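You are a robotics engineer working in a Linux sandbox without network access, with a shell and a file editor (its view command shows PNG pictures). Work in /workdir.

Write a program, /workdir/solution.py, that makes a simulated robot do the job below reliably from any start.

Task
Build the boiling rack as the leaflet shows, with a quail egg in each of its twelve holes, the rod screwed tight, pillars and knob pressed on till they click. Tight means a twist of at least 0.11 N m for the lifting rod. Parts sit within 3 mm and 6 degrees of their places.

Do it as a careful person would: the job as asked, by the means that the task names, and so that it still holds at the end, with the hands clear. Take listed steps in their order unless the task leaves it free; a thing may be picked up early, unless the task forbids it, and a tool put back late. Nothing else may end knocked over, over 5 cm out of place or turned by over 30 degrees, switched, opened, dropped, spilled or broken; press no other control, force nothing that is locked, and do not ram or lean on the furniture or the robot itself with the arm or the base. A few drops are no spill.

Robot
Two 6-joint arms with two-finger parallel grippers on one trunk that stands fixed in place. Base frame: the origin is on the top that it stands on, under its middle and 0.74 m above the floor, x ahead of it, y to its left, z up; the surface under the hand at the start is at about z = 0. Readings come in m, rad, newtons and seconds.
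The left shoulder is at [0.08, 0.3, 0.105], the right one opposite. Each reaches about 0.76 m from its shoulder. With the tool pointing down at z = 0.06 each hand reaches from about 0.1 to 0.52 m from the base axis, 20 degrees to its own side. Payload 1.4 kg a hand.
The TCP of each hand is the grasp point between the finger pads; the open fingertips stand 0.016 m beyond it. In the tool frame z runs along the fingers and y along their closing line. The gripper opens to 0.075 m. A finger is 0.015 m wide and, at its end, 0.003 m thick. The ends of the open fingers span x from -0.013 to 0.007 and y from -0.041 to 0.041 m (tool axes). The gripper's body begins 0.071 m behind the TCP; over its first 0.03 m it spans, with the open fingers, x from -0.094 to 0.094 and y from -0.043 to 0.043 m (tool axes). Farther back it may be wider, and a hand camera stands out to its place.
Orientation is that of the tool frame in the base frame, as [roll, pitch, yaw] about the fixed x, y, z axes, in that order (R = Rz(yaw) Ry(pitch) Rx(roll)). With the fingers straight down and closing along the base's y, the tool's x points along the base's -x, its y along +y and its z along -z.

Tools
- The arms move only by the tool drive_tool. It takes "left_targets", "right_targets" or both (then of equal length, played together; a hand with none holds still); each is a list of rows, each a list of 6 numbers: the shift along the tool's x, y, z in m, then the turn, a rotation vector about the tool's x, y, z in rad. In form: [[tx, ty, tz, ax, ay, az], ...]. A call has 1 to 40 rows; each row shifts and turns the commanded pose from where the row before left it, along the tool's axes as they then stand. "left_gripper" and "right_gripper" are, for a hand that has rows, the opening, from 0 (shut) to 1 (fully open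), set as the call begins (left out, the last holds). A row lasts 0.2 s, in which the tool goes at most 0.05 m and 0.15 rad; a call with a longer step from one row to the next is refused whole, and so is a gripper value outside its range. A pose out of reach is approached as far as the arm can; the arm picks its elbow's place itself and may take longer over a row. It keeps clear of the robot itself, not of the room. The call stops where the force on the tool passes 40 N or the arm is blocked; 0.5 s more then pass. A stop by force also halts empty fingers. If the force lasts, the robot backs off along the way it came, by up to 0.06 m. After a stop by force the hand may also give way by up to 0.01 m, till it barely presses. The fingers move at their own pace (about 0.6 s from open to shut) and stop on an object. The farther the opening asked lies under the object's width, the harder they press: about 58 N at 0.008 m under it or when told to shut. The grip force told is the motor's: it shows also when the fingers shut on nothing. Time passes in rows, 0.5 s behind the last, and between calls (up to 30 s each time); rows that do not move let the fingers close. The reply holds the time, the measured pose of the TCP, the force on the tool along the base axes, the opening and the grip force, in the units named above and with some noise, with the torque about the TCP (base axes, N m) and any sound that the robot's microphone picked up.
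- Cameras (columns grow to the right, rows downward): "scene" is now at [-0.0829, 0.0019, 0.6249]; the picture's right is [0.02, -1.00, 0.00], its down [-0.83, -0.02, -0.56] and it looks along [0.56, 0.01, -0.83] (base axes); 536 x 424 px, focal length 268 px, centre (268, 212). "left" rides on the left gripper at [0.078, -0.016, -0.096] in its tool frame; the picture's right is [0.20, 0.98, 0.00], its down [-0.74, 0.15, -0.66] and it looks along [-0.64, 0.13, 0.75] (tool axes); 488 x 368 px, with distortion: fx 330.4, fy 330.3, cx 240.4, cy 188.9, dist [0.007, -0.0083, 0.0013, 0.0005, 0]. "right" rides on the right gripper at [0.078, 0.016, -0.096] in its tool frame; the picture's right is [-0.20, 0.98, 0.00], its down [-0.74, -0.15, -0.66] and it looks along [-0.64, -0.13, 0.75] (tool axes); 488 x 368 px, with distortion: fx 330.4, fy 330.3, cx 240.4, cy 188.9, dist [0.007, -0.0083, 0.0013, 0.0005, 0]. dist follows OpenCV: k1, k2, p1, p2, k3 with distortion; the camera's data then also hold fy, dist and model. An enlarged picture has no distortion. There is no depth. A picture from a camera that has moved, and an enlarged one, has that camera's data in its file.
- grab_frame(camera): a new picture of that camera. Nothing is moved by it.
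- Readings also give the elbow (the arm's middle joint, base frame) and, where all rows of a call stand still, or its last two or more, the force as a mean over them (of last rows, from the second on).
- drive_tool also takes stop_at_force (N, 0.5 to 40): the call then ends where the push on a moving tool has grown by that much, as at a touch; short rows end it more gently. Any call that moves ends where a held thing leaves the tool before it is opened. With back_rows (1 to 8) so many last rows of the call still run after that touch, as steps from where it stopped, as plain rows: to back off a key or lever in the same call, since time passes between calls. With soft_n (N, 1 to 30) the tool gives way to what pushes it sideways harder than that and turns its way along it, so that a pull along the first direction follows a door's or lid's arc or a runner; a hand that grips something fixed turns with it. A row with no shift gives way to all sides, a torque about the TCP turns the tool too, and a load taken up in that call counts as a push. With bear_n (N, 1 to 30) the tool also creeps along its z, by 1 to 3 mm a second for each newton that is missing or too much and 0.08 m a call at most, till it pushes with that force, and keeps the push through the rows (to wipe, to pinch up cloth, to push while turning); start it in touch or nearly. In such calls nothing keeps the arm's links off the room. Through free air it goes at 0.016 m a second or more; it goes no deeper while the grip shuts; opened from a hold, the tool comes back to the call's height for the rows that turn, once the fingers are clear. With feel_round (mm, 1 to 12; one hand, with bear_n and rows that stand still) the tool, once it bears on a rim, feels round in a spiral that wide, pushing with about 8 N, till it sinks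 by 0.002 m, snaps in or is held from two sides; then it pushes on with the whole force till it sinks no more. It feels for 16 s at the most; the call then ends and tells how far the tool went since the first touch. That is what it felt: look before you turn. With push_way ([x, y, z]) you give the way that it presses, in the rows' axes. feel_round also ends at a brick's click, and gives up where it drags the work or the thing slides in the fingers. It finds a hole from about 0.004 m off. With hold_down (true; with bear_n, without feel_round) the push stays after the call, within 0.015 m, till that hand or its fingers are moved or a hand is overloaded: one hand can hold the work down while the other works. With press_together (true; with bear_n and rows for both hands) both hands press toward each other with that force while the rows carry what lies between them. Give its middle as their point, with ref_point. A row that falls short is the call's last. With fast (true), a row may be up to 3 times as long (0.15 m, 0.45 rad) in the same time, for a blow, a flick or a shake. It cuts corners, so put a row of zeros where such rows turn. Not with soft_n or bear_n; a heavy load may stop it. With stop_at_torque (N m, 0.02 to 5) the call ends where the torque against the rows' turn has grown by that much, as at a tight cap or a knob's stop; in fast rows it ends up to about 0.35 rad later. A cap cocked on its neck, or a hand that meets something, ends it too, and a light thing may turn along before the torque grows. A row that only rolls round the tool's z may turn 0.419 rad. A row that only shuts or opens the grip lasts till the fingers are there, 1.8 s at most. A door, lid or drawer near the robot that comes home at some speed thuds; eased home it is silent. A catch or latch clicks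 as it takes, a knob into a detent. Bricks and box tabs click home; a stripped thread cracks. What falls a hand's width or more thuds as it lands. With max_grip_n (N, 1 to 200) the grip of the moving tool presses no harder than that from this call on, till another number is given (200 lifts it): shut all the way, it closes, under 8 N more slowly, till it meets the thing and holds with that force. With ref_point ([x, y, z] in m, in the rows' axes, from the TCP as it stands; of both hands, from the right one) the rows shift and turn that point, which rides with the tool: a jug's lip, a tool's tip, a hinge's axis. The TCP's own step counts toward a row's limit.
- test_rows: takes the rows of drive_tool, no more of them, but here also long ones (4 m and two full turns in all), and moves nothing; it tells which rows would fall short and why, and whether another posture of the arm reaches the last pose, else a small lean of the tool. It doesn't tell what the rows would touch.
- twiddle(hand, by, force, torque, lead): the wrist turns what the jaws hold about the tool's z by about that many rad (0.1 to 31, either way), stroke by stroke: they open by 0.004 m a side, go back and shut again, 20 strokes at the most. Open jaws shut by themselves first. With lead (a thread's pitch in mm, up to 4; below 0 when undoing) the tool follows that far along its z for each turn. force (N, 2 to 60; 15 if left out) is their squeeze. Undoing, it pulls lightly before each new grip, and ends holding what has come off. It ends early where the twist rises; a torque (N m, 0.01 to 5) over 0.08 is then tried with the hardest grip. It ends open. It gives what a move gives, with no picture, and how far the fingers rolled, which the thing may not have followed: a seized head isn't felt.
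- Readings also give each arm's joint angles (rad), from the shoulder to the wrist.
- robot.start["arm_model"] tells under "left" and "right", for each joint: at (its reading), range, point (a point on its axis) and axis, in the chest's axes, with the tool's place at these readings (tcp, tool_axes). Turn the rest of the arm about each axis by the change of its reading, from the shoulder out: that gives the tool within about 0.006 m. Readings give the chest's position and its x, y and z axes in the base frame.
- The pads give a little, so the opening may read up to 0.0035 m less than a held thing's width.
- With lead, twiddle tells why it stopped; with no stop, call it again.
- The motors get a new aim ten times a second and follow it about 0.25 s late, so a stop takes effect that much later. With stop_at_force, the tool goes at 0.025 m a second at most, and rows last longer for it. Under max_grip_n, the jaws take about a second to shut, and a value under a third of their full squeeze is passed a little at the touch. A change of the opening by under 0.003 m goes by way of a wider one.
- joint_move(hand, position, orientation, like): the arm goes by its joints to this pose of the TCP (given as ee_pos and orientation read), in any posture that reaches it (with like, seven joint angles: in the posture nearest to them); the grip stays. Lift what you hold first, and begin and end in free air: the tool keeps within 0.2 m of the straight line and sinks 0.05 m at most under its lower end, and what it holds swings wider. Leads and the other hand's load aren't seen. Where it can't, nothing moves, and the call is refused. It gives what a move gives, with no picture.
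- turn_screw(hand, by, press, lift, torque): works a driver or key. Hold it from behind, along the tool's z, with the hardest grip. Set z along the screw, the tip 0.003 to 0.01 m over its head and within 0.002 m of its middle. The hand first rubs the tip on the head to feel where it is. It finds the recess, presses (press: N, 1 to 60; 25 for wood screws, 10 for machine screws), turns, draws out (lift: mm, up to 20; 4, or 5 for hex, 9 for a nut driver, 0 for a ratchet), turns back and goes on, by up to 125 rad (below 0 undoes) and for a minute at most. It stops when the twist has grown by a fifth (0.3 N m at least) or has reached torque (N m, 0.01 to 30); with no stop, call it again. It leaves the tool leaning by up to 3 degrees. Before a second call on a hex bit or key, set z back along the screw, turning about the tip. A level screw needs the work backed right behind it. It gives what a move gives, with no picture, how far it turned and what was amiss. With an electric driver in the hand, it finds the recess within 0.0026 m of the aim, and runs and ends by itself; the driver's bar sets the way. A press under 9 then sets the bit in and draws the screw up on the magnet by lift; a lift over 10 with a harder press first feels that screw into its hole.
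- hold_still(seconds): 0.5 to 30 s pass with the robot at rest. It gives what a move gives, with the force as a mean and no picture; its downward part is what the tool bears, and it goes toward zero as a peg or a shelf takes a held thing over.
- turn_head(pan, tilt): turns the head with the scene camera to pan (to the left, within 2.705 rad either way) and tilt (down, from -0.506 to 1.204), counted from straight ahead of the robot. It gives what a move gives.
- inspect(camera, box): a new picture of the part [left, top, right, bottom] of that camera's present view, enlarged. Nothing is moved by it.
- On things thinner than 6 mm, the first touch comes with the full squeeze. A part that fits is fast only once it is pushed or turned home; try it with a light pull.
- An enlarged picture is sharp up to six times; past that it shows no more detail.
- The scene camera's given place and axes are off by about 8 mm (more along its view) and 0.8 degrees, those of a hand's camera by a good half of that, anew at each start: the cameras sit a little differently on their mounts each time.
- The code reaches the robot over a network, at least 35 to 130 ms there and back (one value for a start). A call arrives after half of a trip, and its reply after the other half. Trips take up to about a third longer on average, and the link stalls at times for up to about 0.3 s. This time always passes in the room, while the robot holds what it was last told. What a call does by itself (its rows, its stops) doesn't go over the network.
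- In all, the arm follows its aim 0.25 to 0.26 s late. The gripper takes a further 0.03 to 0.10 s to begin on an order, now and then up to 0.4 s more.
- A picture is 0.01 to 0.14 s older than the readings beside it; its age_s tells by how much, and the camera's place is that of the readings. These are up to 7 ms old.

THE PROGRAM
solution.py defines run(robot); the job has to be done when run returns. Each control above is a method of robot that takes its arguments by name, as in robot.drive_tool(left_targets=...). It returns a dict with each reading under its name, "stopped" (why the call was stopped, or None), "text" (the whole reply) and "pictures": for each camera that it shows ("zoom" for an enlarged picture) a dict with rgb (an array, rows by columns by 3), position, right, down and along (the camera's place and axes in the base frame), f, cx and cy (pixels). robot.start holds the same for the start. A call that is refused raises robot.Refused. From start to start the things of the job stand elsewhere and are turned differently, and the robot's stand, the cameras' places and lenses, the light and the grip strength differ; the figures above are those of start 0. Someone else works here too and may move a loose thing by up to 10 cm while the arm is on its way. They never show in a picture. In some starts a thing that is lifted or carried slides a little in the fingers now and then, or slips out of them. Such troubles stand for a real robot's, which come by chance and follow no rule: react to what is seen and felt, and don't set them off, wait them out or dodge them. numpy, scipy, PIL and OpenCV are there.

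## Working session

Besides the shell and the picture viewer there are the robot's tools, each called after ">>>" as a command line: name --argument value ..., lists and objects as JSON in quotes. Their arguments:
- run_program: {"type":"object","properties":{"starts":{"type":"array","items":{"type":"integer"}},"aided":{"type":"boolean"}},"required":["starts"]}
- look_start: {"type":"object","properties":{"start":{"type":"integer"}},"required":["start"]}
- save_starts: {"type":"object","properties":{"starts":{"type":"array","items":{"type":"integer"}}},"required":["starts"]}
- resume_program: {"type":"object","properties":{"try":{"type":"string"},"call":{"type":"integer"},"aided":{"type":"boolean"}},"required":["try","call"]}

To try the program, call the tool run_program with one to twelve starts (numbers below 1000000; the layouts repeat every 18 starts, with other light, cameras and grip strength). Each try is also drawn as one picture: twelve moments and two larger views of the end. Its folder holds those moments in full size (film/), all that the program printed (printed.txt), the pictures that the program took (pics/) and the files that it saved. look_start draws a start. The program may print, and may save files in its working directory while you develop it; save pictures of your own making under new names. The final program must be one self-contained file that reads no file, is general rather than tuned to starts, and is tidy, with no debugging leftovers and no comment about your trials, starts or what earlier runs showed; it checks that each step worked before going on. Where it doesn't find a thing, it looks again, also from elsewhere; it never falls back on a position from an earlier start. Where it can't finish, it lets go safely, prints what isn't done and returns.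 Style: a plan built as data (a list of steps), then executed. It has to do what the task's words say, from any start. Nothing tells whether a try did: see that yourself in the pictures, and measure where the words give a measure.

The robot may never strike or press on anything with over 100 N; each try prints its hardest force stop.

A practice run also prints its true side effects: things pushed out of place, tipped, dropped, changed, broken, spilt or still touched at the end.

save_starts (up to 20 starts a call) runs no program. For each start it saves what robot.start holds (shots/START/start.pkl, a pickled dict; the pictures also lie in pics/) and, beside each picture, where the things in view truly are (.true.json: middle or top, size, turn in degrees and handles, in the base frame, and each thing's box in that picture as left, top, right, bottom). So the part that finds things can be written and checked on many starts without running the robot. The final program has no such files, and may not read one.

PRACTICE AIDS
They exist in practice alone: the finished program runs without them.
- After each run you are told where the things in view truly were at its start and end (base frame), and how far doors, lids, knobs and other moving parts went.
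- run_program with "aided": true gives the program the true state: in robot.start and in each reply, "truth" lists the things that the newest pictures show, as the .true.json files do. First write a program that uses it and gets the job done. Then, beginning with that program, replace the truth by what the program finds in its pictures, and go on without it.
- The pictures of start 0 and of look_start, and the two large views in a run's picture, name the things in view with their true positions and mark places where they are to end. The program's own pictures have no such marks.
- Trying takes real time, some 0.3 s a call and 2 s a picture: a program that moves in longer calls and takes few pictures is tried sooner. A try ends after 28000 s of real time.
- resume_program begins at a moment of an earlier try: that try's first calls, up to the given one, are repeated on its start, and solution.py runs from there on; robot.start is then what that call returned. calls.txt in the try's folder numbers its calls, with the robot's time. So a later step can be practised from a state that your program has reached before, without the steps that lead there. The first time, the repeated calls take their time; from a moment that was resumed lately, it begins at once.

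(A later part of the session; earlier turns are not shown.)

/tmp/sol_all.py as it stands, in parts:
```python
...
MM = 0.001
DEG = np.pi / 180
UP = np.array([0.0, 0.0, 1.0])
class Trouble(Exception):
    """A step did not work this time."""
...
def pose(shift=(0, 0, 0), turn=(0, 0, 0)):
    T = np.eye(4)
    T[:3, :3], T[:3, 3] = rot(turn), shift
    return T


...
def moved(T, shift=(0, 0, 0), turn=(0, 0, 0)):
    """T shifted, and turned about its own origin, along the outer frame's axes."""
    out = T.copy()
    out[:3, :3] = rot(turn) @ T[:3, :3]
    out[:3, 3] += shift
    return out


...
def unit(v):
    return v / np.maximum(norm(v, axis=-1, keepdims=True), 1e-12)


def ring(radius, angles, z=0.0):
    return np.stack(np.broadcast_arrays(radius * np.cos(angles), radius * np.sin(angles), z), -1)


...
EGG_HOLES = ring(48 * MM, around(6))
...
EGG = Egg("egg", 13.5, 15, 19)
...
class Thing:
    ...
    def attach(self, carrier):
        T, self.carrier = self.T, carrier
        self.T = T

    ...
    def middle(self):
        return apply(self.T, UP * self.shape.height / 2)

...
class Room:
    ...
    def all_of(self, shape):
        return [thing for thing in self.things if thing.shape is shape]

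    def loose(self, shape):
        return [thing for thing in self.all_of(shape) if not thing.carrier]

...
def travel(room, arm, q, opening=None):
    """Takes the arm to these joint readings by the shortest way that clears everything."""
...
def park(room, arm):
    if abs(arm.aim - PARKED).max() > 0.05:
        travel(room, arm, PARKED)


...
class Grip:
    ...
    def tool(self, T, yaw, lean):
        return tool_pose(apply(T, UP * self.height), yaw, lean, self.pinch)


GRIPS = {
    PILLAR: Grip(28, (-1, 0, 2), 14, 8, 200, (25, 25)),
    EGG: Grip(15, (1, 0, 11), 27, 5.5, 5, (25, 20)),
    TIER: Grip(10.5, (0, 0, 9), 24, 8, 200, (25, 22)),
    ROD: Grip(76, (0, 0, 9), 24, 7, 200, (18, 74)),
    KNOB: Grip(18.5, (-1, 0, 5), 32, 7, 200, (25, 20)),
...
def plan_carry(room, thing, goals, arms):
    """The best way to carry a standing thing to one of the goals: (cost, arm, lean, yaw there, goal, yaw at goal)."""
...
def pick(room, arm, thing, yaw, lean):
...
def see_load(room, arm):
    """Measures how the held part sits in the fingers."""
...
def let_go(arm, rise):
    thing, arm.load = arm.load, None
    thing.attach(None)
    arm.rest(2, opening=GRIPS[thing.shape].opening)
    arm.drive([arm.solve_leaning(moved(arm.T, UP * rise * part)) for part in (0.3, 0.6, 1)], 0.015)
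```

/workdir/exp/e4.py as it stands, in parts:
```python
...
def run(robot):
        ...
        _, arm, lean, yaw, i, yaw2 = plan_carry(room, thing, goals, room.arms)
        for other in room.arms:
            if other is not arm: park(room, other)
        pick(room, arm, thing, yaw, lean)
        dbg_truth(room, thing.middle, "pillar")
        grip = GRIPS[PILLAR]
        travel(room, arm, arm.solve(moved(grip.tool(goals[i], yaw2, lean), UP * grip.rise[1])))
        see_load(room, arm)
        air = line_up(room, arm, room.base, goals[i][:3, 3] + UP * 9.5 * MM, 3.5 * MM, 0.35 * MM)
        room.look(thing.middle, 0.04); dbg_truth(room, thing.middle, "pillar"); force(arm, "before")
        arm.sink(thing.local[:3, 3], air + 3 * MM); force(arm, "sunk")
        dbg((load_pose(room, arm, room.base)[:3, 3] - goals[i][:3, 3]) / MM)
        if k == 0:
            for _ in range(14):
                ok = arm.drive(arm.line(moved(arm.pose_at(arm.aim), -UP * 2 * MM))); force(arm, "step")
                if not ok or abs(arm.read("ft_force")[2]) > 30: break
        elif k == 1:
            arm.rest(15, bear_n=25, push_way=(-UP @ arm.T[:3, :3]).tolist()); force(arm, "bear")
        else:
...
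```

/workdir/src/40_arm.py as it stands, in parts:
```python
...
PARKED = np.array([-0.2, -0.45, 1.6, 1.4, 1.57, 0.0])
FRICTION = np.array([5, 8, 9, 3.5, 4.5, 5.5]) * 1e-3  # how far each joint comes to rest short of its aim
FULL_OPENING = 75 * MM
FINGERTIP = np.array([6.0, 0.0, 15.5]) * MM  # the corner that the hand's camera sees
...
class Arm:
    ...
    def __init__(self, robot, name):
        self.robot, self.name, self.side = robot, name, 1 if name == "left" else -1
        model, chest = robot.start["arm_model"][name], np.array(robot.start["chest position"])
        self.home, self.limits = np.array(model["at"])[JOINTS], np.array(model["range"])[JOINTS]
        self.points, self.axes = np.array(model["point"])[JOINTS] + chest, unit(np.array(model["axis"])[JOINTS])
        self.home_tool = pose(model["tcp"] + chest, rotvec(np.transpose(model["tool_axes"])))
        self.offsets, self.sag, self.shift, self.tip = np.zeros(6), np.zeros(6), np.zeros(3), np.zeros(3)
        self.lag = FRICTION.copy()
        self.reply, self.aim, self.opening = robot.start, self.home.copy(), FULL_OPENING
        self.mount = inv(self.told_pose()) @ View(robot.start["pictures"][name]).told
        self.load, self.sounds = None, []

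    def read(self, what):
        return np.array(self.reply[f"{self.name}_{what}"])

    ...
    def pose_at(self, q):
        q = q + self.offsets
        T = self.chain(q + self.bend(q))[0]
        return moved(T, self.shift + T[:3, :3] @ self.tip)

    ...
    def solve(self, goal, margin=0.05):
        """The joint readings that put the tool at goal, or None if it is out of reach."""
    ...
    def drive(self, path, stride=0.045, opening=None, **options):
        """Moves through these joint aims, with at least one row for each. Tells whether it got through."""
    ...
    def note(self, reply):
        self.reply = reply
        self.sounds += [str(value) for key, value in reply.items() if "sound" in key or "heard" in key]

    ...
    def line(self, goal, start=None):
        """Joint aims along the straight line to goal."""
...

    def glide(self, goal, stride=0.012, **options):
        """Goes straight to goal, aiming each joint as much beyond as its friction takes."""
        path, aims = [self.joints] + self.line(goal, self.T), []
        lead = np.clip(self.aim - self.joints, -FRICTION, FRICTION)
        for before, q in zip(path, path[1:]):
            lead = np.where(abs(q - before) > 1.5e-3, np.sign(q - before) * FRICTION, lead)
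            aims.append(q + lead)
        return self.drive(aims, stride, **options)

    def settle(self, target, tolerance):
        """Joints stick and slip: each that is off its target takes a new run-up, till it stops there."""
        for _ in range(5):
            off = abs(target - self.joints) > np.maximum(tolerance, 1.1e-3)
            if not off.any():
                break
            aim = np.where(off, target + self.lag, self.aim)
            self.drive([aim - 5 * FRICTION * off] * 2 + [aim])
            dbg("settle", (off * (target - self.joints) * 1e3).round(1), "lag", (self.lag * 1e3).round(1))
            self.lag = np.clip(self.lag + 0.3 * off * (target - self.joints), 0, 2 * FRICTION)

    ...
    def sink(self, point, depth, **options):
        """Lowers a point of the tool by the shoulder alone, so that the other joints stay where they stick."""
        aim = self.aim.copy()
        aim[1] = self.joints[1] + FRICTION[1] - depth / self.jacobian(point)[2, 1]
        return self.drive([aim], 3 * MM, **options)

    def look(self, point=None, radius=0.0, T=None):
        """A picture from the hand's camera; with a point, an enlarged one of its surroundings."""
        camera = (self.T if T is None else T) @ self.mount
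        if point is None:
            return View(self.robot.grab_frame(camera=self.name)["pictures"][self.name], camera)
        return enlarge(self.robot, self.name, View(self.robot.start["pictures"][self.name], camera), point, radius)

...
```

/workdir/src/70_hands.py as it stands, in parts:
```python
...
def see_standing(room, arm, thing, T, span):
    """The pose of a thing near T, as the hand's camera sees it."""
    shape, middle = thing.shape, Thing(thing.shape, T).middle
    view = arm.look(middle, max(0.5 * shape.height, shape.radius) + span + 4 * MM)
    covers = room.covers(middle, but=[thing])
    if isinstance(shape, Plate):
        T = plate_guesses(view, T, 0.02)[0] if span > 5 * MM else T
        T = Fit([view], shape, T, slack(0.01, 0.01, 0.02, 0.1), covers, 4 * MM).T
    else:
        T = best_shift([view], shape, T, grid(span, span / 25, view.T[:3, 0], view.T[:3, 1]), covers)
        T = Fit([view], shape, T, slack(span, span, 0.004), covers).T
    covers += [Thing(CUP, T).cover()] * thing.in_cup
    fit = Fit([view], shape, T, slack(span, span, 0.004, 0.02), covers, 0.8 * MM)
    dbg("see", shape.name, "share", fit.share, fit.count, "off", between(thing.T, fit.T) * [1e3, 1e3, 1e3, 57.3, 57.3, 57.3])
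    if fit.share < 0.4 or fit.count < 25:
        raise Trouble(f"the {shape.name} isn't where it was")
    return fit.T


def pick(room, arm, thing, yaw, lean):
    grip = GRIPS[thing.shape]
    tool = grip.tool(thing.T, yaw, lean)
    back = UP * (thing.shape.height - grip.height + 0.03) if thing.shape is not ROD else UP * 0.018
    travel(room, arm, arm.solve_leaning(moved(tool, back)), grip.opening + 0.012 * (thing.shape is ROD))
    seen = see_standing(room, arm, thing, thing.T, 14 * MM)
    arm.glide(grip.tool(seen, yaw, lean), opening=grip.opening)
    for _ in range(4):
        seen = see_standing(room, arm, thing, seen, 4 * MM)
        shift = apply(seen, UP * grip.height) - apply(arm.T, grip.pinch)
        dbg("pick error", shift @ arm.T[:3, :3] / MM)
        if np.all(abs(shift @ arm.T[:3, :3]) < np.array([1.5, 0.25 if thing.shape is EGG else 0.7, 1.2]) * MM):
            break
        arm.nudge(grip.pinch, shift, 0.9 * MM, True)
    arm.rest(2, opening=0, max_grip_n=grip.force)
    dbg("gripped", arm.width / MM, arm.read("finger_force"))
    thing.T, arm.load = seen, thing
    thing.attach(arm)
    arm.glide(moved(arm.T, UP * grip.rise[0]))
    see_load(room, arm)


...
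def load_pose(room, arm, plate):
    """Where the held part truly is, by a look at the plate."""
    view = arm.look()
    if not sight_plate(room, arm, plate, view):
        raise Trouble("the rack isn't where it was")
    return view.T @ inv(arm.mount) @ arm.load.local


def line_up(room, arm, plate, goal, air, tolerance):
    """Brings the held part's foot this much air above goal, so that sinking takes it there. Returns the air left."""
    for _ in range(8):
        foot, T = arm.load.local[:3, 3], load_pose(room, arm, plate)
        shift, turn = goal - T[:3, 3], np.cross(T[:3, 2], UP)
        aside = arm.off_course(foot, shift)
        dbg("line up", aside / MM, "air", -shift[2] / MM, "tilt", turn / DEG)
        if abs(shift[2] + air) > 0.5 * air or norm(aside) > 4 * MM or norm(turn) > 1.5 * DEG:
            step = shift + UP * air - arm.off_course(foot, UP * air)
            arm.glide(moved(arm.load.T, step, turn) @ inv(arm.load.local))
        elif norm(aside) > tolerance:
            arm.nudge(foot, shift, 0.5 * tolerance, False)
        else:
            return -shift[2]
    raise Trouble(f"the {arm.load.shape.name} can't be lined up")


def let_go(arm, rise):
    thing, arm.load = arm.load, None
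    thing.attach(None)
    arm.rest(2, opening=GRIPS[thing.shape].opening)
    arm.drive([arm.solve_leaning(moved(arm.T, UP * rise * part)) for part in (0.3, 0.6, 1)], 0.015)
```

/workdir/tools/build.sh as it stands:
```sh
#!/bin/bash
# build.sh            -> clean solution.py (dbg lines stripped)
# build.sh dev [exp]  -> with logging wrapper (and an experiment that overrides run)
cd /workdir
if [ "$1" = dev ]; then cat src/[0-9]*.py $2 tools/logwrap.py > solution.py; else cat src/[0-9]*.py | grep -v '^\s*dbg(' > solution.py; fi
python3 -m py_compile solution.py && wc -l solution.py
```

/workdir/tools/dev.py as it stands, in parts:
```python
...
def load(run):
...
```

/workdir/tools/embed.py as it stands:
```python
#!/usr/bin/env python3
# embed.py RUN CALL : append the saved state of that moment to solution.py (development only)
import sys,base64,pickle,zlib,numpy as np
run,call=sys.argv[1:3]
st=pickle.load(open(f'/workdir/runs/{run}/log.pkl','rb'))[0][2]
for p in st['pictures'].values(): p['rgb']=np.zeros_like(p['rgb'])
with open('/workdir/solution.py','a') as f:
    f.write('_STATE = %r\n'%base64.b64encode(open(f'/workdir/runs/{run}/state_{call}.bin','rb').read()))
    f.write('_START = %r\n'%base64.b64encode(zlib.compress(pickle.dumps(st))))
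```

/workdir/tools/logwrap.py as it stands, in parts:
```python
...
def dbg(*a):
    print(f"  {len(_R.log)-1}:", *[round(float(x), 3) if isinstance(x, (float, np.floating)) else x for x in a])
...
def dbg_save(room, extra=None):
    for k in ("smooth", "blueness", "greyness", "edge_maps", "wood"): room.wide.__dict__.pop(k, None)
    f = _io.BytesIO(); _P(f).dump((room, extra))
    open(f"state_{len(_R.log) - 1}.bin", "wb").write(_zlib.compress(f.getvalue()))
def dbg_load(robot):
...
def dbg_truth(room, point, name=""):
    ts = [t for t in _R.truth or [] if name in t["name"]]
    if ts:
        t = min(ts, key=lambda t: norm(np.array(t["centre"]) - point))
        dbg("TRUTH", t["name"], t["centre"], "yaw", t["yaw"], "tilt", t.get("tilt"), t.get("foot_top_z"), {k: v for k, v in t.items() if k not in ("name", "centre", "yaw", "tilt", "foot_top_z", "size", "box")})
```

```bash
cd /workdir; for s in 1 3 5 11 14 16; do echo == $s; grep -E "missing|calibrated|Trace|Error|real|\[[0-9]+ drive|travel" runs/009_start$s/printed.txt | cut -c1-130; ls runs/009_start$s | grep state; done; python3 - <<'E'
import pickle,numpy as np
np.set_printoptions(precision=2,suppress=True)
O=[o for s in (1,3,5,11,14,16) for o in pickle.load(open(f'/workdir/runs/009_start{s}/out.pkl','rb'))]
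for pol in 'ABCDEF':
    E=np.array([[np.cos(o[5])*o[2][0]+np.sin(o[5])*o[2][1],-np.sin(o[5])*o[2][0]+np.cos(o[5])*o[2][1],o[2][2]] for o in O if o[0]==pol and o[1]>0])*1e3
    l=np.hypot(E[:,0],E[:,1])
    print(pol,'rms',np.sqrt((E**2).mean(0)),'P(l<.5)',(l<.5).mean().round(2),'P(l<.35)',(l<.35).mean().round(2),'P(l<.5,z<1)',((l<.5)&(abs(E[:,2])<1)).mean().round(2),'any in 7',((l<.5)&(abs(E[:,2])<1)).reshape(-1,7).any(1).mean().round(2),'max',abs(E).max(0))
E
```

```text
== 1
  50: missing ['pillar']
  81: calibrated left misfit [3.85 3.25 3.18 2.98 3.88 2.09 2.73 2.67 4.52 1.23] off [ 0.86 -1.12 -0.96 -1.06  2.27  1.71] sag [ 0
  81: travel right option 16 cost 1.129
  112: calibrated right misfit [5.02 2.26 4.2  1.63 3.16 2.59 2.95 2.74 2.07 3.35] off [-0.49 -0.89  0.76  0.29 -0.56  1.55] sag [
real 440 cpu 83 calls 306
state_112.bin
== 3
  46: missing []
  77: calibrated left misfit [4.65 1.46 1.71 1.94 3.55 3.41 2.61 3.22 1.59 3.51] off [ 0.37 -0.7  -0.86  0.44  0.22  1.71] sag [-0
  77: travel right option 16 cost 1.042
  108: calibrated right misfit [ 5.28  4.6   5.85  4.35  3.26 29.    3.9   2.48  8.06] off [-1.19  1.08  1.   -4.48 -1.46  5.08] s
real 394 cpu 35 calls 302
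state_108.bin
== 5
  53: missing ['rod']
  53: travel left option 16 cost 3.397
  83: travel left option 16 cost 2.974
  84: calibrated left misfit [4.61 2.05 4.49 2.2  3.57 4.78 3.22 7.74 0.61 3.88] off [-0.09 -1.16 -2.07 -1.88  0.54  0.07] sag [-0
  114: travel right option 16 cost 3.25
  115: calibrated right misfit [2.5  3.75 1.49 3.17 1.91 3.73 2.35 1.75 2.41 1.87] off [-0.53 -0.72 -1.38  1.29 -1.96  2.49] sag [
real 504 cpu 138 calls 309
state_115.bin
== 11
  41: missing []
  72: calibrated left misfit [5.43 2.77 3.27 3.49 5.93 2.48 3.78 2.48 4.76 1.89] off [ 0.58 -0.89 -0.71  0.8   1.65 -0.3 ] sag [-0
  103: calibrated right misfit [3.35 1.78 2.44 1.79 1.66 2.2  1.78 1.2  0.94 2.65] off [-0.65 -0.59 -0.08 -0.21 -0.95 -1.35] sag [
real 372 cpu 36 calls 297
state_103.bin
== 14
  43: missing []
  74: calibrated left misfit [3.05 3.2  1.65 1.54 2.52 3.13 2.73 2.28 1.98 3.51] off [ 0.59 -0.15 -0.11 -0.32  0.36 -4.29] sag [-0
  105: calibrated right misfit [2.72 2.92 4.34 3.24 2.33 4.39 0.82 2.26 1.76 3.  ] off [ 0.   -1.53 -0.76 -0.51  1.85  6.56] sag [
real 374 cpu 37 calls 299
state_105.bin
== 16
  42: missing []
  42: travel left option 16 cost 1.122
  73: calibrated left misfit [2.68 2.16 2.18 3.38 1.69 3.28 2.49 2.76 1.08] off [-0.89  0.11  0.9   2.98 -2.93  0.81] sag [-0.   -
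  73: travel right option 16 cost 0.972
  104: calibrated right misfit [3.16 1.92 2.09 2.76 2.41 0.64 1.62 2.78 1.87 3.19] off [-0.58 -0.45  0.65 -3.35  0.14 -4.29] sag [
real 383 cpu 35 calls 298
state_104.bin
A rms [0.96 0.67 1.44] P(l<.5) 0.18 P(l<.35) 0.05 P(l<.5,z<1) 0.17 any in 7 0.42 max [2.46 2.05 5.46]
B rms [0.91 0.57 1.43] P(l<.5) 0.32 P(l<.35) 0.17 P(l<.5,z<1) 0.23 any in 7 0.5 max [2.63 3.08 4.36]
C rms [0.69 0.37 0.99] P(l<.5) 0.37 P(l<.35) 0.26 P(l<.5,z<1) 0.35 any in 7 0.83 max [1.97 0.84 2.94]
D rms [0.57 0.42 1.07] P(l<.5) 0.5 P(l<.35) 0.33 P(l<.5,z<1) 0.44 any in 7 0.83 max [1.24 1.25 4.42]
E rms [0.76 0.49 1.03] P(l<.5) 0.31 P(l<.35) 0.13 P(l<.5,z<1) 0.29 any in 7 0.92 max [1.86 1.46 3.32]
F rms [0.68 0.61 1.04] P(l<.5) 0.26 P(l<.35) 0.13 P(l<.5,z<1) 0.23 any in 7 0.67 max [1.84 1.92 4.97]
```

```bash
cd /workdir
python3 - <<'E'
p='src/40_arm.py'; s=open(p).read()
a=s.index("    def settle(self"); b=s.index("    def look(self")
s=s[:a]+'''    def step(self, shift, **options):
        return self.drive(self.line(moved(self.pose_at(self.aim), shift)), **options)

    def nudge(self, shift):
        """A fine shift. The aim darts past it for a moment, to break the joints' friction."""
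        goal = moved(self.pose_at(self.aim), 0.7 * shift)
        return self.drive(self.line(moved(goal, 2 * MM * unit(shift))) + self.line(goal))

'''+s[b:]
s=s.replace("        self.lag = FRICTION.copy()\n","")
a=s.index("    def glide(self"); b=s.index("    def step(self")
s=s[:a]+'''    def glide(self, goal, stride=0.012, **options):
        """Goes straight to goal, aiming as much beyond it as the tool will trail."""
        way = goal[:3, 3] - self.T[:3, 3]
        return self.drive(self.line(moved(goal, unit(way) * min(TRAIL, norm(way))), self.T), stride, **options)

'''+s[b:]
s=s.replace("FRICTION = np.array([5, 8, 9, 3.5, 4.5, 5.5]) * 1e-3  # how far each joint comes to rest short of its aim","TRAIL = 1.5 * MM  # how far friction leaves the tool short of its aim")
open(p,'w').write(s)
p='src/70_hands.py'; s=open(p).read()
s=s.replace("    for _ in range(4):\n        seen = see_standing","    for _ in range(12):\n        seen = see_standing").replace("arm.nudge(grip.pinch, shift, 0.9 * MM, True)","arm.nudge(shift)").replace("0.25 if thing.shape is EGG","0.35 if thing.shape is EGG")
a=s.index("def line_up"); b=s.index("def let_go")
s=s[:a]+'''def line_up(room, arm, plate, goal, air, tolerance):
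    """Brings the held part upright, with its foot about this much air above goal. Returns the air left."""
    for tries in range(25):
        T = load_pose(room, arm, plate)
        shift, turn = goal + UP * air - T[:3, 3], np.cross(T[:3, 2], UP)
        aside = norm(shift[:2])
        dbg("line up", shift / MM, "tilt", turn / DEG)
        if aside < tolerance * (1 + tries / 25) and abs(shift[2]) < 0.8 * air:
            return air - shift[2]
        if norm(shift) > 6 * MM or norm(turn) > 2 * DEG:
            arm.glide(moved(arm.load.T, shift + UP * 2 * MM, turn) @ inv(arm.load.local))
        else:
            arm.nudge(shift + UP * np.clip(aside - 1.5 * MM, 0, 2 * MM))
    raise Trouble(f"the {arm.load.shape.name} can't be lined up")


'''+s[b:]
open(p,'w').write(s)
p='src/60_moves.py'; s=open(p).read()
s=s.replace('''1e3, 57.3, 57.3, 57.3])
    if fit.share < 0.5''','''1e3, 57.3, 57.3, 57.3]) if rough or fit.share < 0.8 else None
    if fit.share < 0.5''')
open(p,'w').write(s)
p='exp/e4.py'; s=open(p).read()
s=s.replace("UP * 9.5 * MM, 3.5 * MM, 0.35 * MM","UP * 10 * MM, 1.3 * MM, 0.5 * MM").replace("arm.sink(thing.local[:3, 3], air + 3 * MM)","arm.step(-UP * (air + 4 * MM))")
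open(p,'w').write(s)
E
tools/build.sh dev exp/e4.py && tools/embed.py 006_start0 101
```

```text
1269 solution.py
```

>>> resume_program --try "006_start0" --call 101 --aided true

```text
start 0: the program ran to its end; ended at 198 s after 114 calls; force stops 0; side effects: er pillar is still touched; picture: runs/010_start0/film.png
truly, at the start (base frame, m): egg rack base middle [0.277, 0.055, 0.016], turned -95.0 degrees; upper egg tier middle [0.396, 0.265, 0.01], turned 102.0 degrees; fresh quail egg middle [0.164, 0.29, 0.023], turned 133.0 degrees; fresh quail egg middle [0.213, 0.296, 0.023], turned 145.0 degrees; fresh quail egg middle [0.169, 0.24, 0.023], turned 56.0 degrees; fresh quail egg middle [0.219, 0.246, 0.023], turned -171.0 degrees; fresh quail egg middle [0.175, 0.191, 0.023], turned 12.0 degrees; fresh quail egg middle [0.225, 0.196, 0.023], turned -140.0 degrees; fresh quail egg middle [0.138, -0.108, 0.023], turned 4.0 degrees; fresh quail egg middle [0.187, -0.101, 0.023], turned 10.0 degrees; fresh quail egg middle [0.145, -0.157, 0.023], turned 13.0 degrees; fresh quail egg middle [0.194, -0.15, 0.023], turned 119.0 degrees; fresh quail egg middle [0.152, -0.207, 0.023], turned -132.0 degrees; fresh quail egg middle [0.201, -0.2, 0.023], turned 69.0 degrees; rack pillar middle [0.478, 0.031, 0.028], turned 116.0 degrees; rack pillar middle [0.443, -0.104, 0.036], turned -7.0 degrees
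truly, at the end (base frame, m): egg rack base middle [0.301, 0.029, 0.016], turned -121.0 degrees; upper egg tier middle [0.396, 0.265, 0.01], turned 102.0 degrees; fresh quail egg middle [0.164, 0.29, 0.023], turned 133.0 degrees; fresh quail egg middle [0.213, 0.296, 0.023], turned 145.0 degrees; fresh quail egg middle [0.169, 0.24, 0.023], turned 56.0 degrees; fresh quail egg middle [0.175, 0.191, 0.023], turned 12.0 degrees; fresh quail egg middle [0.225, 0.196, 0.023], turned -140.0 degrees; fresh quail egg middle [0.138, -0.108, 0.023], turned 4.0 degrees; fresh quail egg middle [0.187, -0.101, 0.023], turned 10.0 degrees; fresh quail egg middle [0.145, -0.157, 0.023], turned 13.0 degrees; fresh quail egg middle [0.194, -0.15, 0.023], turned 119.0 degrees; fresh quail egg middle [0.152, -0.207, 0.023], turned -132.0 degrees; fresh quail egg middle [0.201, -0.2, 0.023], turned 69.0 degrees; rack pillar middle [0.247, 0.119, 0.069], turned 160.0 degrees; rack pillar middle [0.359, -0.006, 0.043], turned -79.0 degrees; rack pillar middle [0.242, -0.004, 0.043], turned -108.0 degrees
```

```bash
cd /workdir; cut -c1-420 runs/010_start0/printed.txt
```

```text
  0: plan pillar [ 0.26 -0.24  0.03] 1.096 right [ 0. 15. 60.] 1
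  2: see pillar share 0.668 183 off [ 0.48 -0.62 -2.28 -0.42 -0.21  0.01]
  4: see pillar share 0.803 273 off [ 0.83 -1.49 -3.2  -0.55 -0.13 -0.  ]
  4: pick error [ 0.66 -0.38  2.61]
  6: see pillar share 0.817 277 off [ 1.66 -0.88 -2.9  -0.49 -0.21  0.01]
  6: pick error [-0.42  0.19 -0.54]
  7: gripped 12.9 57.8
  9: load pillar share 0.686 155 moved [-0.41 -0.89  1.82 -0.29  1.68  0.04] pinch [-3.2  -0.82  3.19]
  9: TRUTH rack pillar [0.443, -0.104, 0.036] yaw -7.0 tilt 0 [0.008, 0.064] {}
  11: load pillar share 0.697 159 moved [ 0.09  0.02 -0.16 -0.04 -0.16  0.01] pinch [-3.03 -0.82  3.03]
  12: line up [ -0.13   1.8  -14.93] tilt [ 1.82 -0.7   0.  ]
  14: line up [0.14 0.56 2.49] tilt [ 0.85 -0.46  0.  ]
  16: line up [0.05 0.3  2.55] tilt [ 0.81 -0.4   0.  ]
  18: line up [0.12 0.49 0.81] tilt [ 0.66 -0.29  0.  ]
  19: TRUTH rack pillar [0.443, -0.104, 0.036] yaw -7.0 tilt 0 [0.008, 0.064] {}
  19: before F [1.6 1.7 0.6] M [-0.03  0.01  0.01] pos [228.05  -9.68  55.15] aim-q [ -0.38 -11.91  -0.62   5.2   -0.35   0.72] w 12.9
  20: sunk F [ 0.3  0.9 -0.2] M [ 0.   -0.02  0.03] pos [228.3   -9.08  51.98] aim-q [-0.38 -8.79  1.39  5.69 -0.35 -1.28] w 12.9
  21: [0.33 0.09 7.25]
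  22: step F [2.1 3.  0.4] M [-0.01 -0.01 -0.05] pos [228.83  -9.01  51.32] aim-q [ 0.62 -5.28  2.68  5.49 -0.35  0.72] w 12.9
  23: step F [ 1.3  2.3 -0.5] M [-0.01  0.03 -0.01] pos [228.77  -8.94  49.02] aim-q [-0.38 -3.71 -0.1   9.31 -2.35 -1.28] w 12.9
  24: step F [ 0.8  2.4 -0.1] M [ 0.01 -0.01 -0.03] pos [228.73  -8.99  47.36] aim-q [-0.38 -4.08  2.05  7.14 -2.35 -1.28] w 12.9
  25: step F [ 1.   1.5 -0.3] M [-0.01 -0.01 -0.01] pos [228.93  -8.65  45.77] aim-q [-0.38 -2.39  2.14  8.99 -2.35 -1.28] w 12.9
  26: step F [-1.9 -1.8 -1.9] M [ 0.01 -0.04 -0.04] pos [228.79  -9.08  44.83] aim-q [ 0.62 -0.64  4.15  4.86 -0.35  0.72] w 12.9
  27: step F [0.1 0.5 0.1] M [-0.02 -0.01  0.02] pos [228.74  -9.18  44.34] aim-q [ 0.62  1.16  8.09 -0.26 -0.35  0.72] w 12.9
  28: step F [0.  0.8 0.4] M [-0.05 -0.01 -0.03] pos [228.98  -8.77  44.26] aim-q [ 0.62  3.02 13.97 -5.37 -0.35  0.72] w 12.9
  29: step F [-0.7  1.1  2.4] M [-0.04  0.   -0.03] pos [229.13  -8.5   43.45] aim-q [ 0.62  4.94 16.78 -7.46 -0.35  0.72] w 12.9
   [30 drive_tool] heard: snap
  30: step F [1.1 2.4 1.8] M [-0.27  0.16 -0.02] pos [228.99  -8.74  42.23] aim-q [ 0.62  6.91 17.52 -9.54 -0.35  0.72] w 12.9
  31: step F [0.  1.4 4.9] M [-0.29  0.14 -0.01] pos [229.23  -8.33  42.16] aim-q [  0.62   8.94  23.2  -14.6   -0.35   0.72] w 12.9
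  32: step F [0.5 1.7 6.2] M [-0.24  0.03 -0.01] pos [229.23  -8.33  42.16] aim-q [  0.62  11.03  28.81 -21.64  -0.35   0.72] w 12.9
  33: step F [1.4 4.3 9.3] M [-0.24  0.07 -0.04] pos [229.23  -8.33  42.16] aim-q [  0.62  13.17  34.35 -28.67  -0.35   0.72] w 12.9
  34: step F [1.8 3.3 8.4] M [-0.31  0.1  -0.04] pos [229.2   -8.39  42.38] aim-q [  0.62  21.37  32.83 -28.69  -0.35   0.72] w 12.9
  35: step F [0.9 3.5 9.9] M [-0.32  0.14 -0.01] pos [228.9   -8.9   41.96] aim-q [  0.62  23.62  36.24 -35.7   -0.35   0.72] w 12.9
  35: ['stopped', 'text', 't', 'chest position', 'chest axes', 'head pan, tilt', 'truth', 'pictures']
  36: load pillar share 0.655 152 moved [ 0.26  0.17 -0.12 -0.34  0.57  0.02] pinch [-3.05 -0.81  2.92]
  37: [ 0.93  0.95 -1.97]
  37: TRUTH rack pillar [0.443, -0.104, 0.036] yaw -7.0 tilt 0 [0.008, 0.064] {}
  37: TRUTH egg rack base [0.276, 0.055, 0.016] yaw -95.0 tilt 0 [0.0, 0.031] {}
  38: relaxed F [-0.4  1.3  0.9] M [-0.19  0.05 -0.01] pos [228.96  -8.8   42.45] aim-q [ 0.  0.  2. -2.  0.  0.] w 12.9
  40: up F [-0.8 -1.8 -2.1] M [ 0.05 -0.02 -0.02] pos [228.15 -10.19  86.01] aim-q [  0.   -11.57 -11.32   6.09   0.     0.  ] w 29.9
  41: TRUTH rack pillar [0.443, -0.104, 0.036] yaw -7.0 tilt 0 [0.008, 0.064] {}
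  41: TRUTH egg rack base [0.276, 0.055, 0.016] yaw -95.0 tilt 0 [0.0, 0.031] {}
  41: plan pillar [ 0.44 -0.11  0.03] 2.401 right [ 6. 90. 45.] 1
  43: see pillar share 0.704 200 off [-6.64  2.27  1.84 -0.22 -0.04  0.  ]
  45: see pillar share 0.794 273 off [-7.84  4.4   3.82 -0.43 -0.08 -0.  ]
  45: pick error [-1.4   2.66 -2.6 ]
  47: see pillar share 0.789 270 off [-7.53  4.2   3.85 -0.53 -0.07 -0.01]
  47: pick error [-1.97  1.15 -3.26]
  49: see pillar share 0.796 273 off [-7.74  4.32  3.86 -0.54 -0.03 -0.01]
  49: pick error [-1.42 -1.   -3.24]
  51: see pillar share 0.786 272 off [-8.17  3.91  4.41 -0.44 -0.01 -0.01]
  51: pick error [-1.33 -2.32 -2.15]
  53: see pillar share 0.777 268 off [-7.52  4.25  4.4  -0.44 -0.09 -0.01]
  53: pick error [ 0.03 -0.83  2.14]
  55: see pillar share 0.751 260 off [-7.43  3.73  4.38 -0.47 -0.06 -0.01]
  55: pick error [0.77 0.4  2.02]
  57: see pillar share 0.767 263 off [-8.17  3.84  3.35 -0.53  0.06 -0.01]
  57: pick error [0.48 0.11 0.8 ]
  58: gripped 12.5 58.1
  60: load pillar share 0.524 119 moved [-1.16 -1.49  0.89  1.03  1.62 -0.11] pinch [-2.38 -0.56  5.58]
  60: TRUTH rack pillar [0.441, -0.105, 0.057] yaw -7.0 tilt 1 [0.029, 0.085] {}
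  62: load pillar share 0.714 162 moved [ 0.72  0.43 -1.45 -1.3  -0.83  0.27] pinch [-1.26 -0.78  4.08]
  63: line up [-0.63  0.5  -6.6 ] tilt [ 1.58 -1.96  0.  ]
  65: line up [-1.46 -0.52  5.14] tilt [ 0.74 -0.96  0.  ]
  67: line up [-0.63 -0.07  2.85] tilt [ 0.47 -0.82  0.  ]
  69: line up [1.57 1.82 0.54] tilt [ 0.71 -0.93  0.  ]
  71: line up [ 0.72  0.73 -4.43] tilt [ 0.43 -0.66  0.  ]
  73: line up [-0.34 -0.73 -4.27] tilt [ 0.13 -0.47  0.  ]
  75: line up [-0.07  0.13  3.83] tilt [ 0.41 -0.52  0.  ]
  77: line up [0.95 1.36 2.46] tilt [ 0.62 -0.8   0.  ]
  79: line up [ 0.52  0.4  -1.66] tilt [ 0.43 -0.56  0.  ]
  81: line up [-0.12 -0.41 -1.56] tilt [ 0.25 -0.49  0.  ]
  83: line up [-0.49 -0.87  0.75] tilt [ 0.17 -0.4   0.  ]
  85: line up [1.05 0.95 1.97] tilt [ 0.57 -0.7   0.  ]
  87: line up [-0.32 -0.68 -4.05] tilt [ 0.15 -0.37  0.  ]
  89: line up [0.43 0.21 0.13] tilt [ 0.43 -0.54  0.  ]
  90: TRUTH rack pillar [0.343, 0.048, 0.056] yaw -52.0 tilt 0 [0.028, 0.084] {}
  90: before F [-1.1 -0.5 -1.2] M [ 0.03  0.02 -0.01] pos [334.95  40.74  55.97] aim-q [ 1.74 -6.23  1.84 -0.7   2.92  3.76] w 12.5
  91: sunk F [3.2 2.5 0.4] M [-0.02  0.01 -0.02] pos [336.38  41.09  50.84] aim-q [ 3.74 -7.58  4.96  2.03  2.92  3.76] w 12.5
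  92: [0.61 0.48 5.8 ]
   [93 drive_tool] heard: snap
  93: bear F [-0.1  0.6 20.2] M [-0.42  0.15  0.01] pos [335.41  42.06  39.6 ] aim-q [  -0.26   46.42 -131.04  128.03    0.92    5.76] w 12.5
  93: ['stopped', 'text', 't', 'chest position', 'chest axes', 'head pan, tilt', 'heard', 'truth', 'pictures']
  94: load pillar share 0.693 160 moved [ 1.11 -0.08 -0.2   0.12  3.06 -0.07] pinch [-1.63 -0.79  4.1 ]
  95: [ 1.16  0.55 -1.27]
  95: TRUTH rack pillar [0.344, 0.049, 0.043] yaw -53.0 tilt 0 [0.015, 0.071] {}
  95: TRUTH egg rack base [0.276, 0.055, 0.016] yaw -95.0 tilt 0 [0.0, 0.031] {}
  96: relaxed F [ 0.2 -0.5 20.2] M [-0.38  0.09  0.02] pos [335.35  42.12  39.6 ] aim-q [ 0.  0.  0.  0.  0. -2.] w 12.5
  98: up F [-4.8 -6.9  0.4] M [0.   0.01 0.06] pos [338.44  47.64  30.49] aim-q [  2.   -56.04 -92.88 110.59   2.    -0.  ] w 30.4
  99: TRUTH rack pillar [0.344, 0.049, 0.043] yaw -53.0 tilt 0 [0.015, 0.071] {}
  99: TRUTH egg rack base [0.276, 0.055, 0.016] yaw -95.0 tilt 0 [0.0, 0.031] {}
  99: plan pillar [0.47 0.02 0.03] 4.422 left [ 18. 270. 315.] 0
  102: see pillar share 0.801 226 off [-0.41 -5.92 -3.25  0.1   0.25 -0.01]
  104: see pillar share 0.737 266 off [-2.01 -5.29 -2.81 -0.14  0.15  0.  ]
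  104: pick error [ 1.31 -4.23  5.61]
  106: see pillar share 0.773 272 off [-1.81 -5.12 -2.33 -0.18  0.16  0.  ]
  106: pick error [-4.43  1.45 -9.4 ]
  108: see pillar share 0.761 270 off [-1.51 -5.61 -2.82 -0.26  0.09  0.01]
  108: pick error [-0.16 -0.29  1.1 ]
  109: gripped 12.5 57.6
  111: load pillar share 0.822 208 moved [-0.45  0.44 -0.3  -0.38  0.64  0.14] pinch [-1.29  0.59  4.81]
  111: TRUTH rack pillar [0.476, 0.032, 0.055] yaw 115.0 tilt 0 [0.027, 0.083] {}
  113: load pillar share 0.808 202 moved [ 0.04  0.02  0.05  0.03  0.24 -0.01] pinch [-1.36  0.63  4.9 ]
  114: sight base share 0.071 21 [ 0.19 -1.69 -1.76 -0.61 -0.25  0.97]
Traceback (most recent call last):
  File "solution.py", line 1234, in run
    _run(r)
    ~~~~^^^
  File "solution.py", line 1186, in run
    air = line_up(room, arm, room.base, goals[i][:3, 3] + UP * 10 * MM, 1.3 * MM, 0.5 * MM)
  File "solution.py", line 1149, in line_up
    T = load_pose(room, arm, plate)
  File "solution.py", line 1142, in load_pose
    raise Trouble("the rack isn't where it was")
<run_path>.Trouble: the rack isn't where it was

real 152 cpu 11 calls 114
                                                                                                                                                                                                                                                                                                                                                                                                                                    
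```

```bash
cd /workdir
python3 - <<'E'
import pickle,numpy as np
np.set_printoptions(precision=1,suppress=True,linewidth=200)
for s in (1,3,5,11,14,16):
    O=pickle.load(open(f'/workdir/runs/009_start{s}/out.pkl','rb'))
    line=f'{s:2d} '
    for pol in 'ACDF':
        E=np.array([[np.cos(o[5])*o[4][0]+np.sin(o[5])*o[4][1],-np.sin(o[5])*o[4][0]+np.cos(o[5])*o[4][1],o[4][2]] for o in O if o[0]==pol and o[1]>0])*1e3
        line+=f'{pol} mean {E.mean(0)} sd {E.std(0).round(2).tolist()} | '
    print(line)
O=pickle.load(open(f'/workdir/runs/009_start16/out.pkl','rb'))
for o in O[16:32]: print(o[0],o[1],'err',o[2]*1e3,'true-aim',o[3][:3]*1e3,'read-aim',o[4]*1e3)
E
```

```text
 1 A mean [0.5 1.4 1.2] sd [1.33, 0.75, 1.97] | C mean [ 0.1  0.1 -0.9] sd [1.11, 0.66, 1.84] | D mean [0.7 1.  0.2] sd [0.56, 0.29, 0.81] | F mean [2.2 1.  2. ] sd [0.68, 0.56, 1.66] | 
 3 A mean [-0.6 -0.3  1.4] sd [1.18, 1.79, 1.13] | C mean [-1.9 -0.6 -0.6] sd [0.63, 0.69, 0.74] | D mean [-1.3  0.4 -1. ] sd [0.39, 0.21, 0.44] | F mean [-0.8  1.  -0.5] sd [0.67, 0.83, 1.03] | 
 5 A mean [-0.8 -0.4  1.8] sd [0.7, 0.58, 1.36] | C mean [-0.5  0.2  0.3] sd [0.51, 0.37, 0.41] | D mean [-0.1 -0.1  0.1] sd [0.46, 0.4, 0.4] | F mean [0.5 0.6 2.1] sd [0.81, 0.39, 1.11] | 
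11 A mean [-0.6 -0.  -1.9] sd [1.38, 0.98, 2.1] | C mean [-0.6  0.8 -0.5] sd [0.68, 0.72, 2.57] | D mean [-0.4  0.  -1.1] sd [0.51, 0.54, 0.71] | F mean [ 0.8 -0.8  2. ] sd [0.36, 0.6, 2.14] | 
14 A mean [-0.1  0.5 -0.2] sd [0.7, 0.65, 1.77] | C mean [-0.1  0.3 -0.1] sd [0.48, 1.35, 1.27] | D mean [-0.6  2.  -0.5] sd [0.61, 0.96, 1.49] | F mean [-1.1  3.3 -3.4] sd [0.88, 0.51, 1.27] | 
16 A mean [-0.5  0.7 -1.7] sd [1.63, 0.73, 1.15] | C mean [-0.6  1.2 -1.1] sd [0.63, 0.33, 0.61] | D mean [-0.8  1.2 -0.7] sd [0.63, 0.44, 0.7] | F mean [1.3 0.5 1.9] sd [0.6, 1.18, 0.68] | 
C 0 err [ 0.5 -1.8 -1. ] true-aim [ 0.6  3.4 -3.4] read-aim [ 0.4  2.5 -0.8  4.9  0.6 -0.6]
C 1 err [-0.  -0.2 -0.7] true-aim [ 0.8  3.1 -3. ] read-aim [ 0.4  2.7 -0.8  5.   0.6 -0.6]
C 2 err [-0.3  0.8 -0.4] true-aim [ 1.1  2.3 -2.9] read-aim [ 0.7  1.7 -0.5  0.3 -0.7 -0.6]
C 3 err [-0.3  0.8 -0.3] true-aim [ 1.3  1.7 -2.6] read-aim [ 1.5  1.4 -0.2  0.4 -0.7  1.4]
C 4 err [-0.3  0.8 -0.2] true-aim [ 1.5  1.2 -2.6] read-aim [ 1.1  0.9 -0.2  1.5 -0.4 -0.6]
C 5 err [-0.1  0.2  0.5] true-aim [ 1.5  1.2 -3.1] read-aim [ 1.2  0.5 -0.5  1.6 -0.4 -0.6]
C 6 err [ 0.1 -0.3  0.5] true-aim [ 1.4  1.6 -3.4] read-aim [ 0.6  0.6 -0.8  3.6  0.2 -1.6]
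C 7 err [ 0.1 -0.1 -0.6] true-aim [ 1.3  1.6 -2.7] read-aim [ 0.6  0.7 -0.4  3.7  0.2 -1.6]
D 0 err [ 0.5 -0.7  0.7] true-aim [ 0.9  2.3 -3.4] read-aim [ 0.4  1.6 -0.7  3.8  0.4  1.4]
D 1 err [ 0.8 -0.1  0.3] true-aim [ 0.2  2.3 -3.4] read-aim [ 0.1  2.1 -1.1  3.9  0.5  1.4]
D 2 err [ 0.3  0.5 -0.6] true-aim [ 0.1  1.8 -2.7] read-aim [ 0.3  1.4 -0.2  1.1 -0.3  3.4]
D 3 err [-0.2 -0.1 -0.4] true-aim [ 0.4  2.  -2.5] read-aim [ 0.2  1.4  0.   2.2 -0.1 -0.6]
D 4 err [-0.3  0.3 -0.4] true-aim [ 0.6  1.7 -2.2] read-aim [ 0.4  1.   0.3  0.4 -0.7 -0.6]
D 5 err [-0.1 -0.4  0.3] true-aim [ 0.6  2.2 -2.6] read-aim [ 0.3  2.  -0.3  4.3  0.4 -0.6]
D 6 err [ 0.  -0.  -0.1] true-aim [ 0.6  2.2 -2.4] read-aim [ 0.4  1.7 -0.1  2.5  0.   1.4]
D 7 err [-0.3  0.  -0.2] true-aim [ 0.9  2.2 -2.3] read-aim [ 0.6  1.1  0.4  0.7 -0.5  1.4]
```

```bash
cd /workdir && sed -n '1,2p;140,143p' runs/010_start0/calls.txt; ls runs/010_start0; python3 - <<'E'
p='src/40_arm.py'; s=open(p).read()
a=s.index("    def nudge(self"); b=s.index("    def look(self")
s=s[:a]+'''    def nudge(self, shift):
        """A fine shift. To break the joints' friction, the aim darts past its place or circles in on it."""
        self.darts = 0 if norm(shift) > 1.6 * MM or self.darts > 2 else self.darts + 1
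        goal = moved(self.pose_at(self.aim), 0.6 * shift) if self.darts else moved(self.T, shift)
        detours = [2 * MM * unit(shift)] if self.darts else SHIVER
        self.drive([self.line(moved(goal, d), goal)[-1] for d in [*detours, np.zeros(3)]])
        if not self.darts:
            self.aim = self.joints

'''+s[b:]
s=s.replace("self.load, self.sounds = None, []","self.load, self.sounds, self.darts = None, [], 0")
s=s.replace('''self.sounds += [str(value) for key, value in reply.items() if "sound" in key or "heard" in key]''','''self.sounds += [str(reply["heard"])] if reply.get("heard") else []''')
s=s.replace("FULL_OPENING = 75","SHIVER = [ring(r, 2.1 * k, 1.2 * r * (-1) ** k) for k, r in enumerate(np.linspace(3 * MM, 0.6 * MM, 7))]\nFULL_OPENING = 75")
open(p,'w').write(s)
E
cat > exp/e7.py <<'E'
def run(robot):
    room, _ = dbg_load(robot)
    for k in range(4):
        thing = sorted(room.loose(EGG), key=lambda t: t.middle[1])[-(k % 2)]
        free = [p for p in EGG_HOLES if not [t for t in room.all_of(EGG) if t.carrier and norm(t.local[:3, 3] - p) < 0.02]]
        goals = [room.base.T @ pose(p - UP * 5.6 * MM) for p in free]
        _, arm, lean, yaw, i, yaw2 = plan_carry(room, thing, goals, room.arms)
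        for other in room.arms:
            if other is not arm: park(room, other)
        pick(room, arm, thing, yaw, lean)
        dbg_truth(room, thing.middle, "fresh")
        grip = GRIPS[EGG]
        travel(room, arm, arm.solve(moved(grip.tool(goals[i], yaw2, lean), UP * grip.rise[1])))
        see_load(room, arm); room.look(thing.middle, 0.04)
        air = line_up(room, arm, room.base, goals[i][:3, 3], 1.5 * MM, 0.4 * MM)
        room.look(thing.middle, 0.04); see_load(room, arm); dbg_truth(room, thing.middle, "fresh")
        let_go(arm, 0.025)
        thing.T = goals[i]; thing.attach(room.base)
        arm.look(); arm.look(thing.middle, 0.025); room.look(thing.middle, 0.04); dbg_truth(room, thing.middle, "fresh"); dbg_truth(room, thing.middle, "base")
        dbg_save(room)
E
tools/build.sh dev exp/e7.py && tools/embed.py 010_start0 41
```

```text
1 2.0 s drive_tool
2 4.2 s drive_tool
140 129.4 s drive_tool
141 131.2 s drive_tool
142 131.3 s grab_frame
143 135.1 s drive_tool
calls.txt
film
film.png
log.pkl
pics
printed.txt
solution.py
state_41.bin
state_99.bin
1254 solution.py
```

>>> resume_program --try "010_start0" --call 142 --aided true

```text
start 0: the program ran to its end; ended at 191 s after 55 calls; force stops 0; side effects: er egg is still touched; picture: runs/011_start0/film.png
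truly, at the start (base frame, m): egg rack base middle [0.277, 0.055, 0.016], turned -95.0 degrees; upper egg tier middle [0.396, 0.265, 0.01], turned 102.0 degrees; fresh quail egg middle [0.164, 0.29, 0.023], turned 133.0 degrees; fresh quail egg middle [0.213, 0.296, 0.023], turned 145.0 degrees; fresh quail egg middle [0.169, 0.24, 0.023], turned 56.0 degrees; fresh quail egg middle [0.219, 0.246, 0.023], turned -171.0 degrees; fresh quail egg middle [0.175, 0.191, 0.023], turned 12.0 degrees; fresh quail egg middle [0.225, 0.196, 0.023], turned -140.0 degrees; fresh quail egg middle [0.138, -0.108, 0.023], turned 4.0 degrees; fresh quail egg middle [0.187, -0.101, 0.023], turned 10.0 degrees; fresh quail egg middle [0.145, -0.157, 0.023], turned 13.0 degrees; fresh quail egg middle [0.194, -0.15, 0.023], turned 119.0 degrees; fresh quail egg middle [0.152, -0.207, 0.023], turned -132.0 degrees; fresh quail egg middle [0.201, -0.2, 0.023], turned 69.0 degrees; rack pillar middle [0.478, 0.031, 0.028], turned 116.0 degrees; rack pillar middle [0.443, -0.104, 0.036], turned -7.0 degrees
truly, at the end (base frame, m): egg rack base middle [0.276, 0.055, 0.016], turned -95.0 degrees; upper egg tier middle [0.396, 0.265, 0.01], turned 102.0 degrees; fresh quail egg middle [0.162, 0.291, 0.023], turned 45.0 degrees; fresh quail egg middle [0.212, 0.297, 0.023], turned 113.0 degrees; fresh quail egg middle [0.168, 0.241, 0.023], turned 10.0 degrees; fresh quail egg middle [0.218, 0.247, 0.023], turned -112.0 degrees; fresh quail egg middle [0.174, 0.192, 0.023], turned 169.0 degrees; fresh quail egg middle [0.224, 0.197, 0.023], turned 51.0 degrees; fresh quail egg middle [0.137, -0.108, 0.023], turned -25.0 degrees; fresh quail egg middle [0.187, -0.101, 0.023], turned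 -7.0 degrees; fresh quail egg middle [0.144, -0.158, 0.023], turned -1.0 degrees; fresh quail egg middle [0.194, -0.151, 0.023], turned 130.0 degrees; fresh quail egg middle [0.272, 0.007, 0.024], turned 48.0 degrees; fresh quail egg middle [0.201, -0.2, 0.023], turned 47.0 degrees; rack pillar middle [0.478, 0.031, 0.028], turned 116.0 degrees; rack pillar middle [0.443, -0.104, 0.036], turned -7.0 degrees
```

```bash
cd /workdir; grep -v "see egg" runs/011_start0/printed.txt | cut -c1-200;  grep "see egg" runs/011_start0/printed.txt | head -12
```

```text
  0: plan egg [ 0.14 -0.22  0.02] 1.19 right [  0. 105.  45.] 4
  0: travel right option 16 cost 1.305
  4: pick error [-0.02  1.58 -0.05]
  6: pick error [-1.07 -0.19 -1.62]
  8: pick error [0.25 1.39 0.11]
  10: pick error [ 0.06  0.05 -0.18]
  11: gripped 26.1 6.4
  13: load egg share 0.611 88 moved [ 0.08 -1.37  0.07 -0.01  0.    0.  ] pinch [ 0.98 -1.15 12.01]
  13: TRUTH fresh quail egg [0.151, -0.209, 0.047] yaw 161.0 tilt 92 [0.029, 0.064] {}
  13: travel right option 16 cost 2.141
  15: load egg share 0.459 67 moved [ 0.4  -0.01 -0.62 -0.01  0.   -0.01] pinch [ 1.38 -1.16 11.39]
  17: line up [ -0.55   3.4  -23.2 ] tilt [-0.39 -0.32  0.  ]
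  19: line up [-2.58  1.09 -4.96] tilt [-0.51 -0.18  0.  ]
  21: line up [-2.63  2.01 -0.68] tilt [-0.51 -0.2   0.  ]
  23: line up [ 1.14 -0.68 -1.69] tilt [-0.45 -0.26  0.  ]
  25: line up [ 0.54 -1.23  0.77] tilt [-0.55 -0.19  0.  ]
  27: line up [ 0.4  -0.32  1.64] tilt [-0.5  -0.23  0.  ]
  29: line up [1.04 1.08 0.43] tilt [-0.24 -0.3   0.  ]
  31: line up [ 0.27  0.03 -2.18] tilt [-0.38 -0.18  0.  ]
  33: line up [0.05 0.35 0.01] tilt [-0.2  -0.32  0.  ]
  35: load egg share 0.479 68 moved [ 0.14  0.31 -0.29  0.   -0.    0.  ] pinch [ 1.52 -0.85 11.1 ]
  35: TRUTH fresh quail egg [0.27, 0.006, 0.029] yaw 84.0 tilt 92 [0.011, 0.046] {}
  40: TRUTH fresh quail egg [0.272, 0.007, 0.024] yaw 48.0 tilt 98 [0.003, 0.045] {}
  40: TRUTH egg rack base [0.276, 0.055, 0.016] yaw -95.0 tilt 0 [0.0, 0.031] {}
  40: plan egg [0.21 0.29 0.02] 1.33 left [  0.  60. 315.] 2
  41: travel left option 16 cost 1.169
  45: pick error [-0.42  1.91  1.13]
  47: pick error [-0.11 -0.87 -0.18]
  49: pick error [ 0.02 -0.52 -0.92]
  51: pick error [-0.89 -0.79 -0.08]
  53: pick error [ 0.38 -0.07 -0.74]
  54: gripped 28.1 7.0
   [55 drive_tool] stopped in row 3 (left hand): the held thing left the tool; the commanded pose is now the measured one
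Traceback (most recent call last):
  File "solution.py", line 1219, in run
    _run(r)
    ~~~~^^^
  File "solution.py", line 1183, in run
    pick(room, arm, thing, yaw, lean)
    ~~~~^^^^^^^^^^^^^^^^^^^^^^^^^^^^^
  File "solution.py", line 1127, in pick
    see_load(room, arm)
    ~~~~~~~~^^^^^^^^^^^
  File "solution.py", line 1134, in see_load
    raise Trouble(f"the {shape.name} isn't in the hand")
<run_path>.Trouble: the egg isn't in the hand

real 77 cpu 8 calls 55
                                                                                                                                                                                                        
  2: see egg share 0.784 87 off [-0.89  5.06 -3.01  0.03 -0.01  0.  ]
  4: see egg share 0.488 62 off [-1.8   6.38 -2.6   0.06 -0.04 -0.  ]
  6: see egg share 0.5 65 off [-1.53  6.9  -2.31  0.08 -0.09 -0.  ]
  8: see egg share 0.519 67 off [-1.84  6.49 -2.41  0.1  -0.11 -0.  ]
  10: see egg share 0.474 63 off [-2.35  6.75 -2.14  0.13 -0.14 -0.01]
  43: see egg share 0.607 68 off [-1.39  2.95 -2.96  0.02  0.01 -0.  ]
  45: see egg share 0.427 53 off [-1.34  3.79 -2.73  0.04 -0.01  0.  ]
  47: see egg share 0.452 56 off [-1.21  3.32 -2.62  0.08 -0.02 -0.  ]
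  49: see egg share 0.472 58 off [-1.44  2.9  -2.57  0.11 -0.01 -0.  ]
  51: see egg share 0.446 54 off [-0.79  3.22 -2.92  0.14 -0.   -0.  ]
  53: see egg share 0.432 54 off [-1.    2.7  -2.46  0.18  0.01 -0.  ]
```

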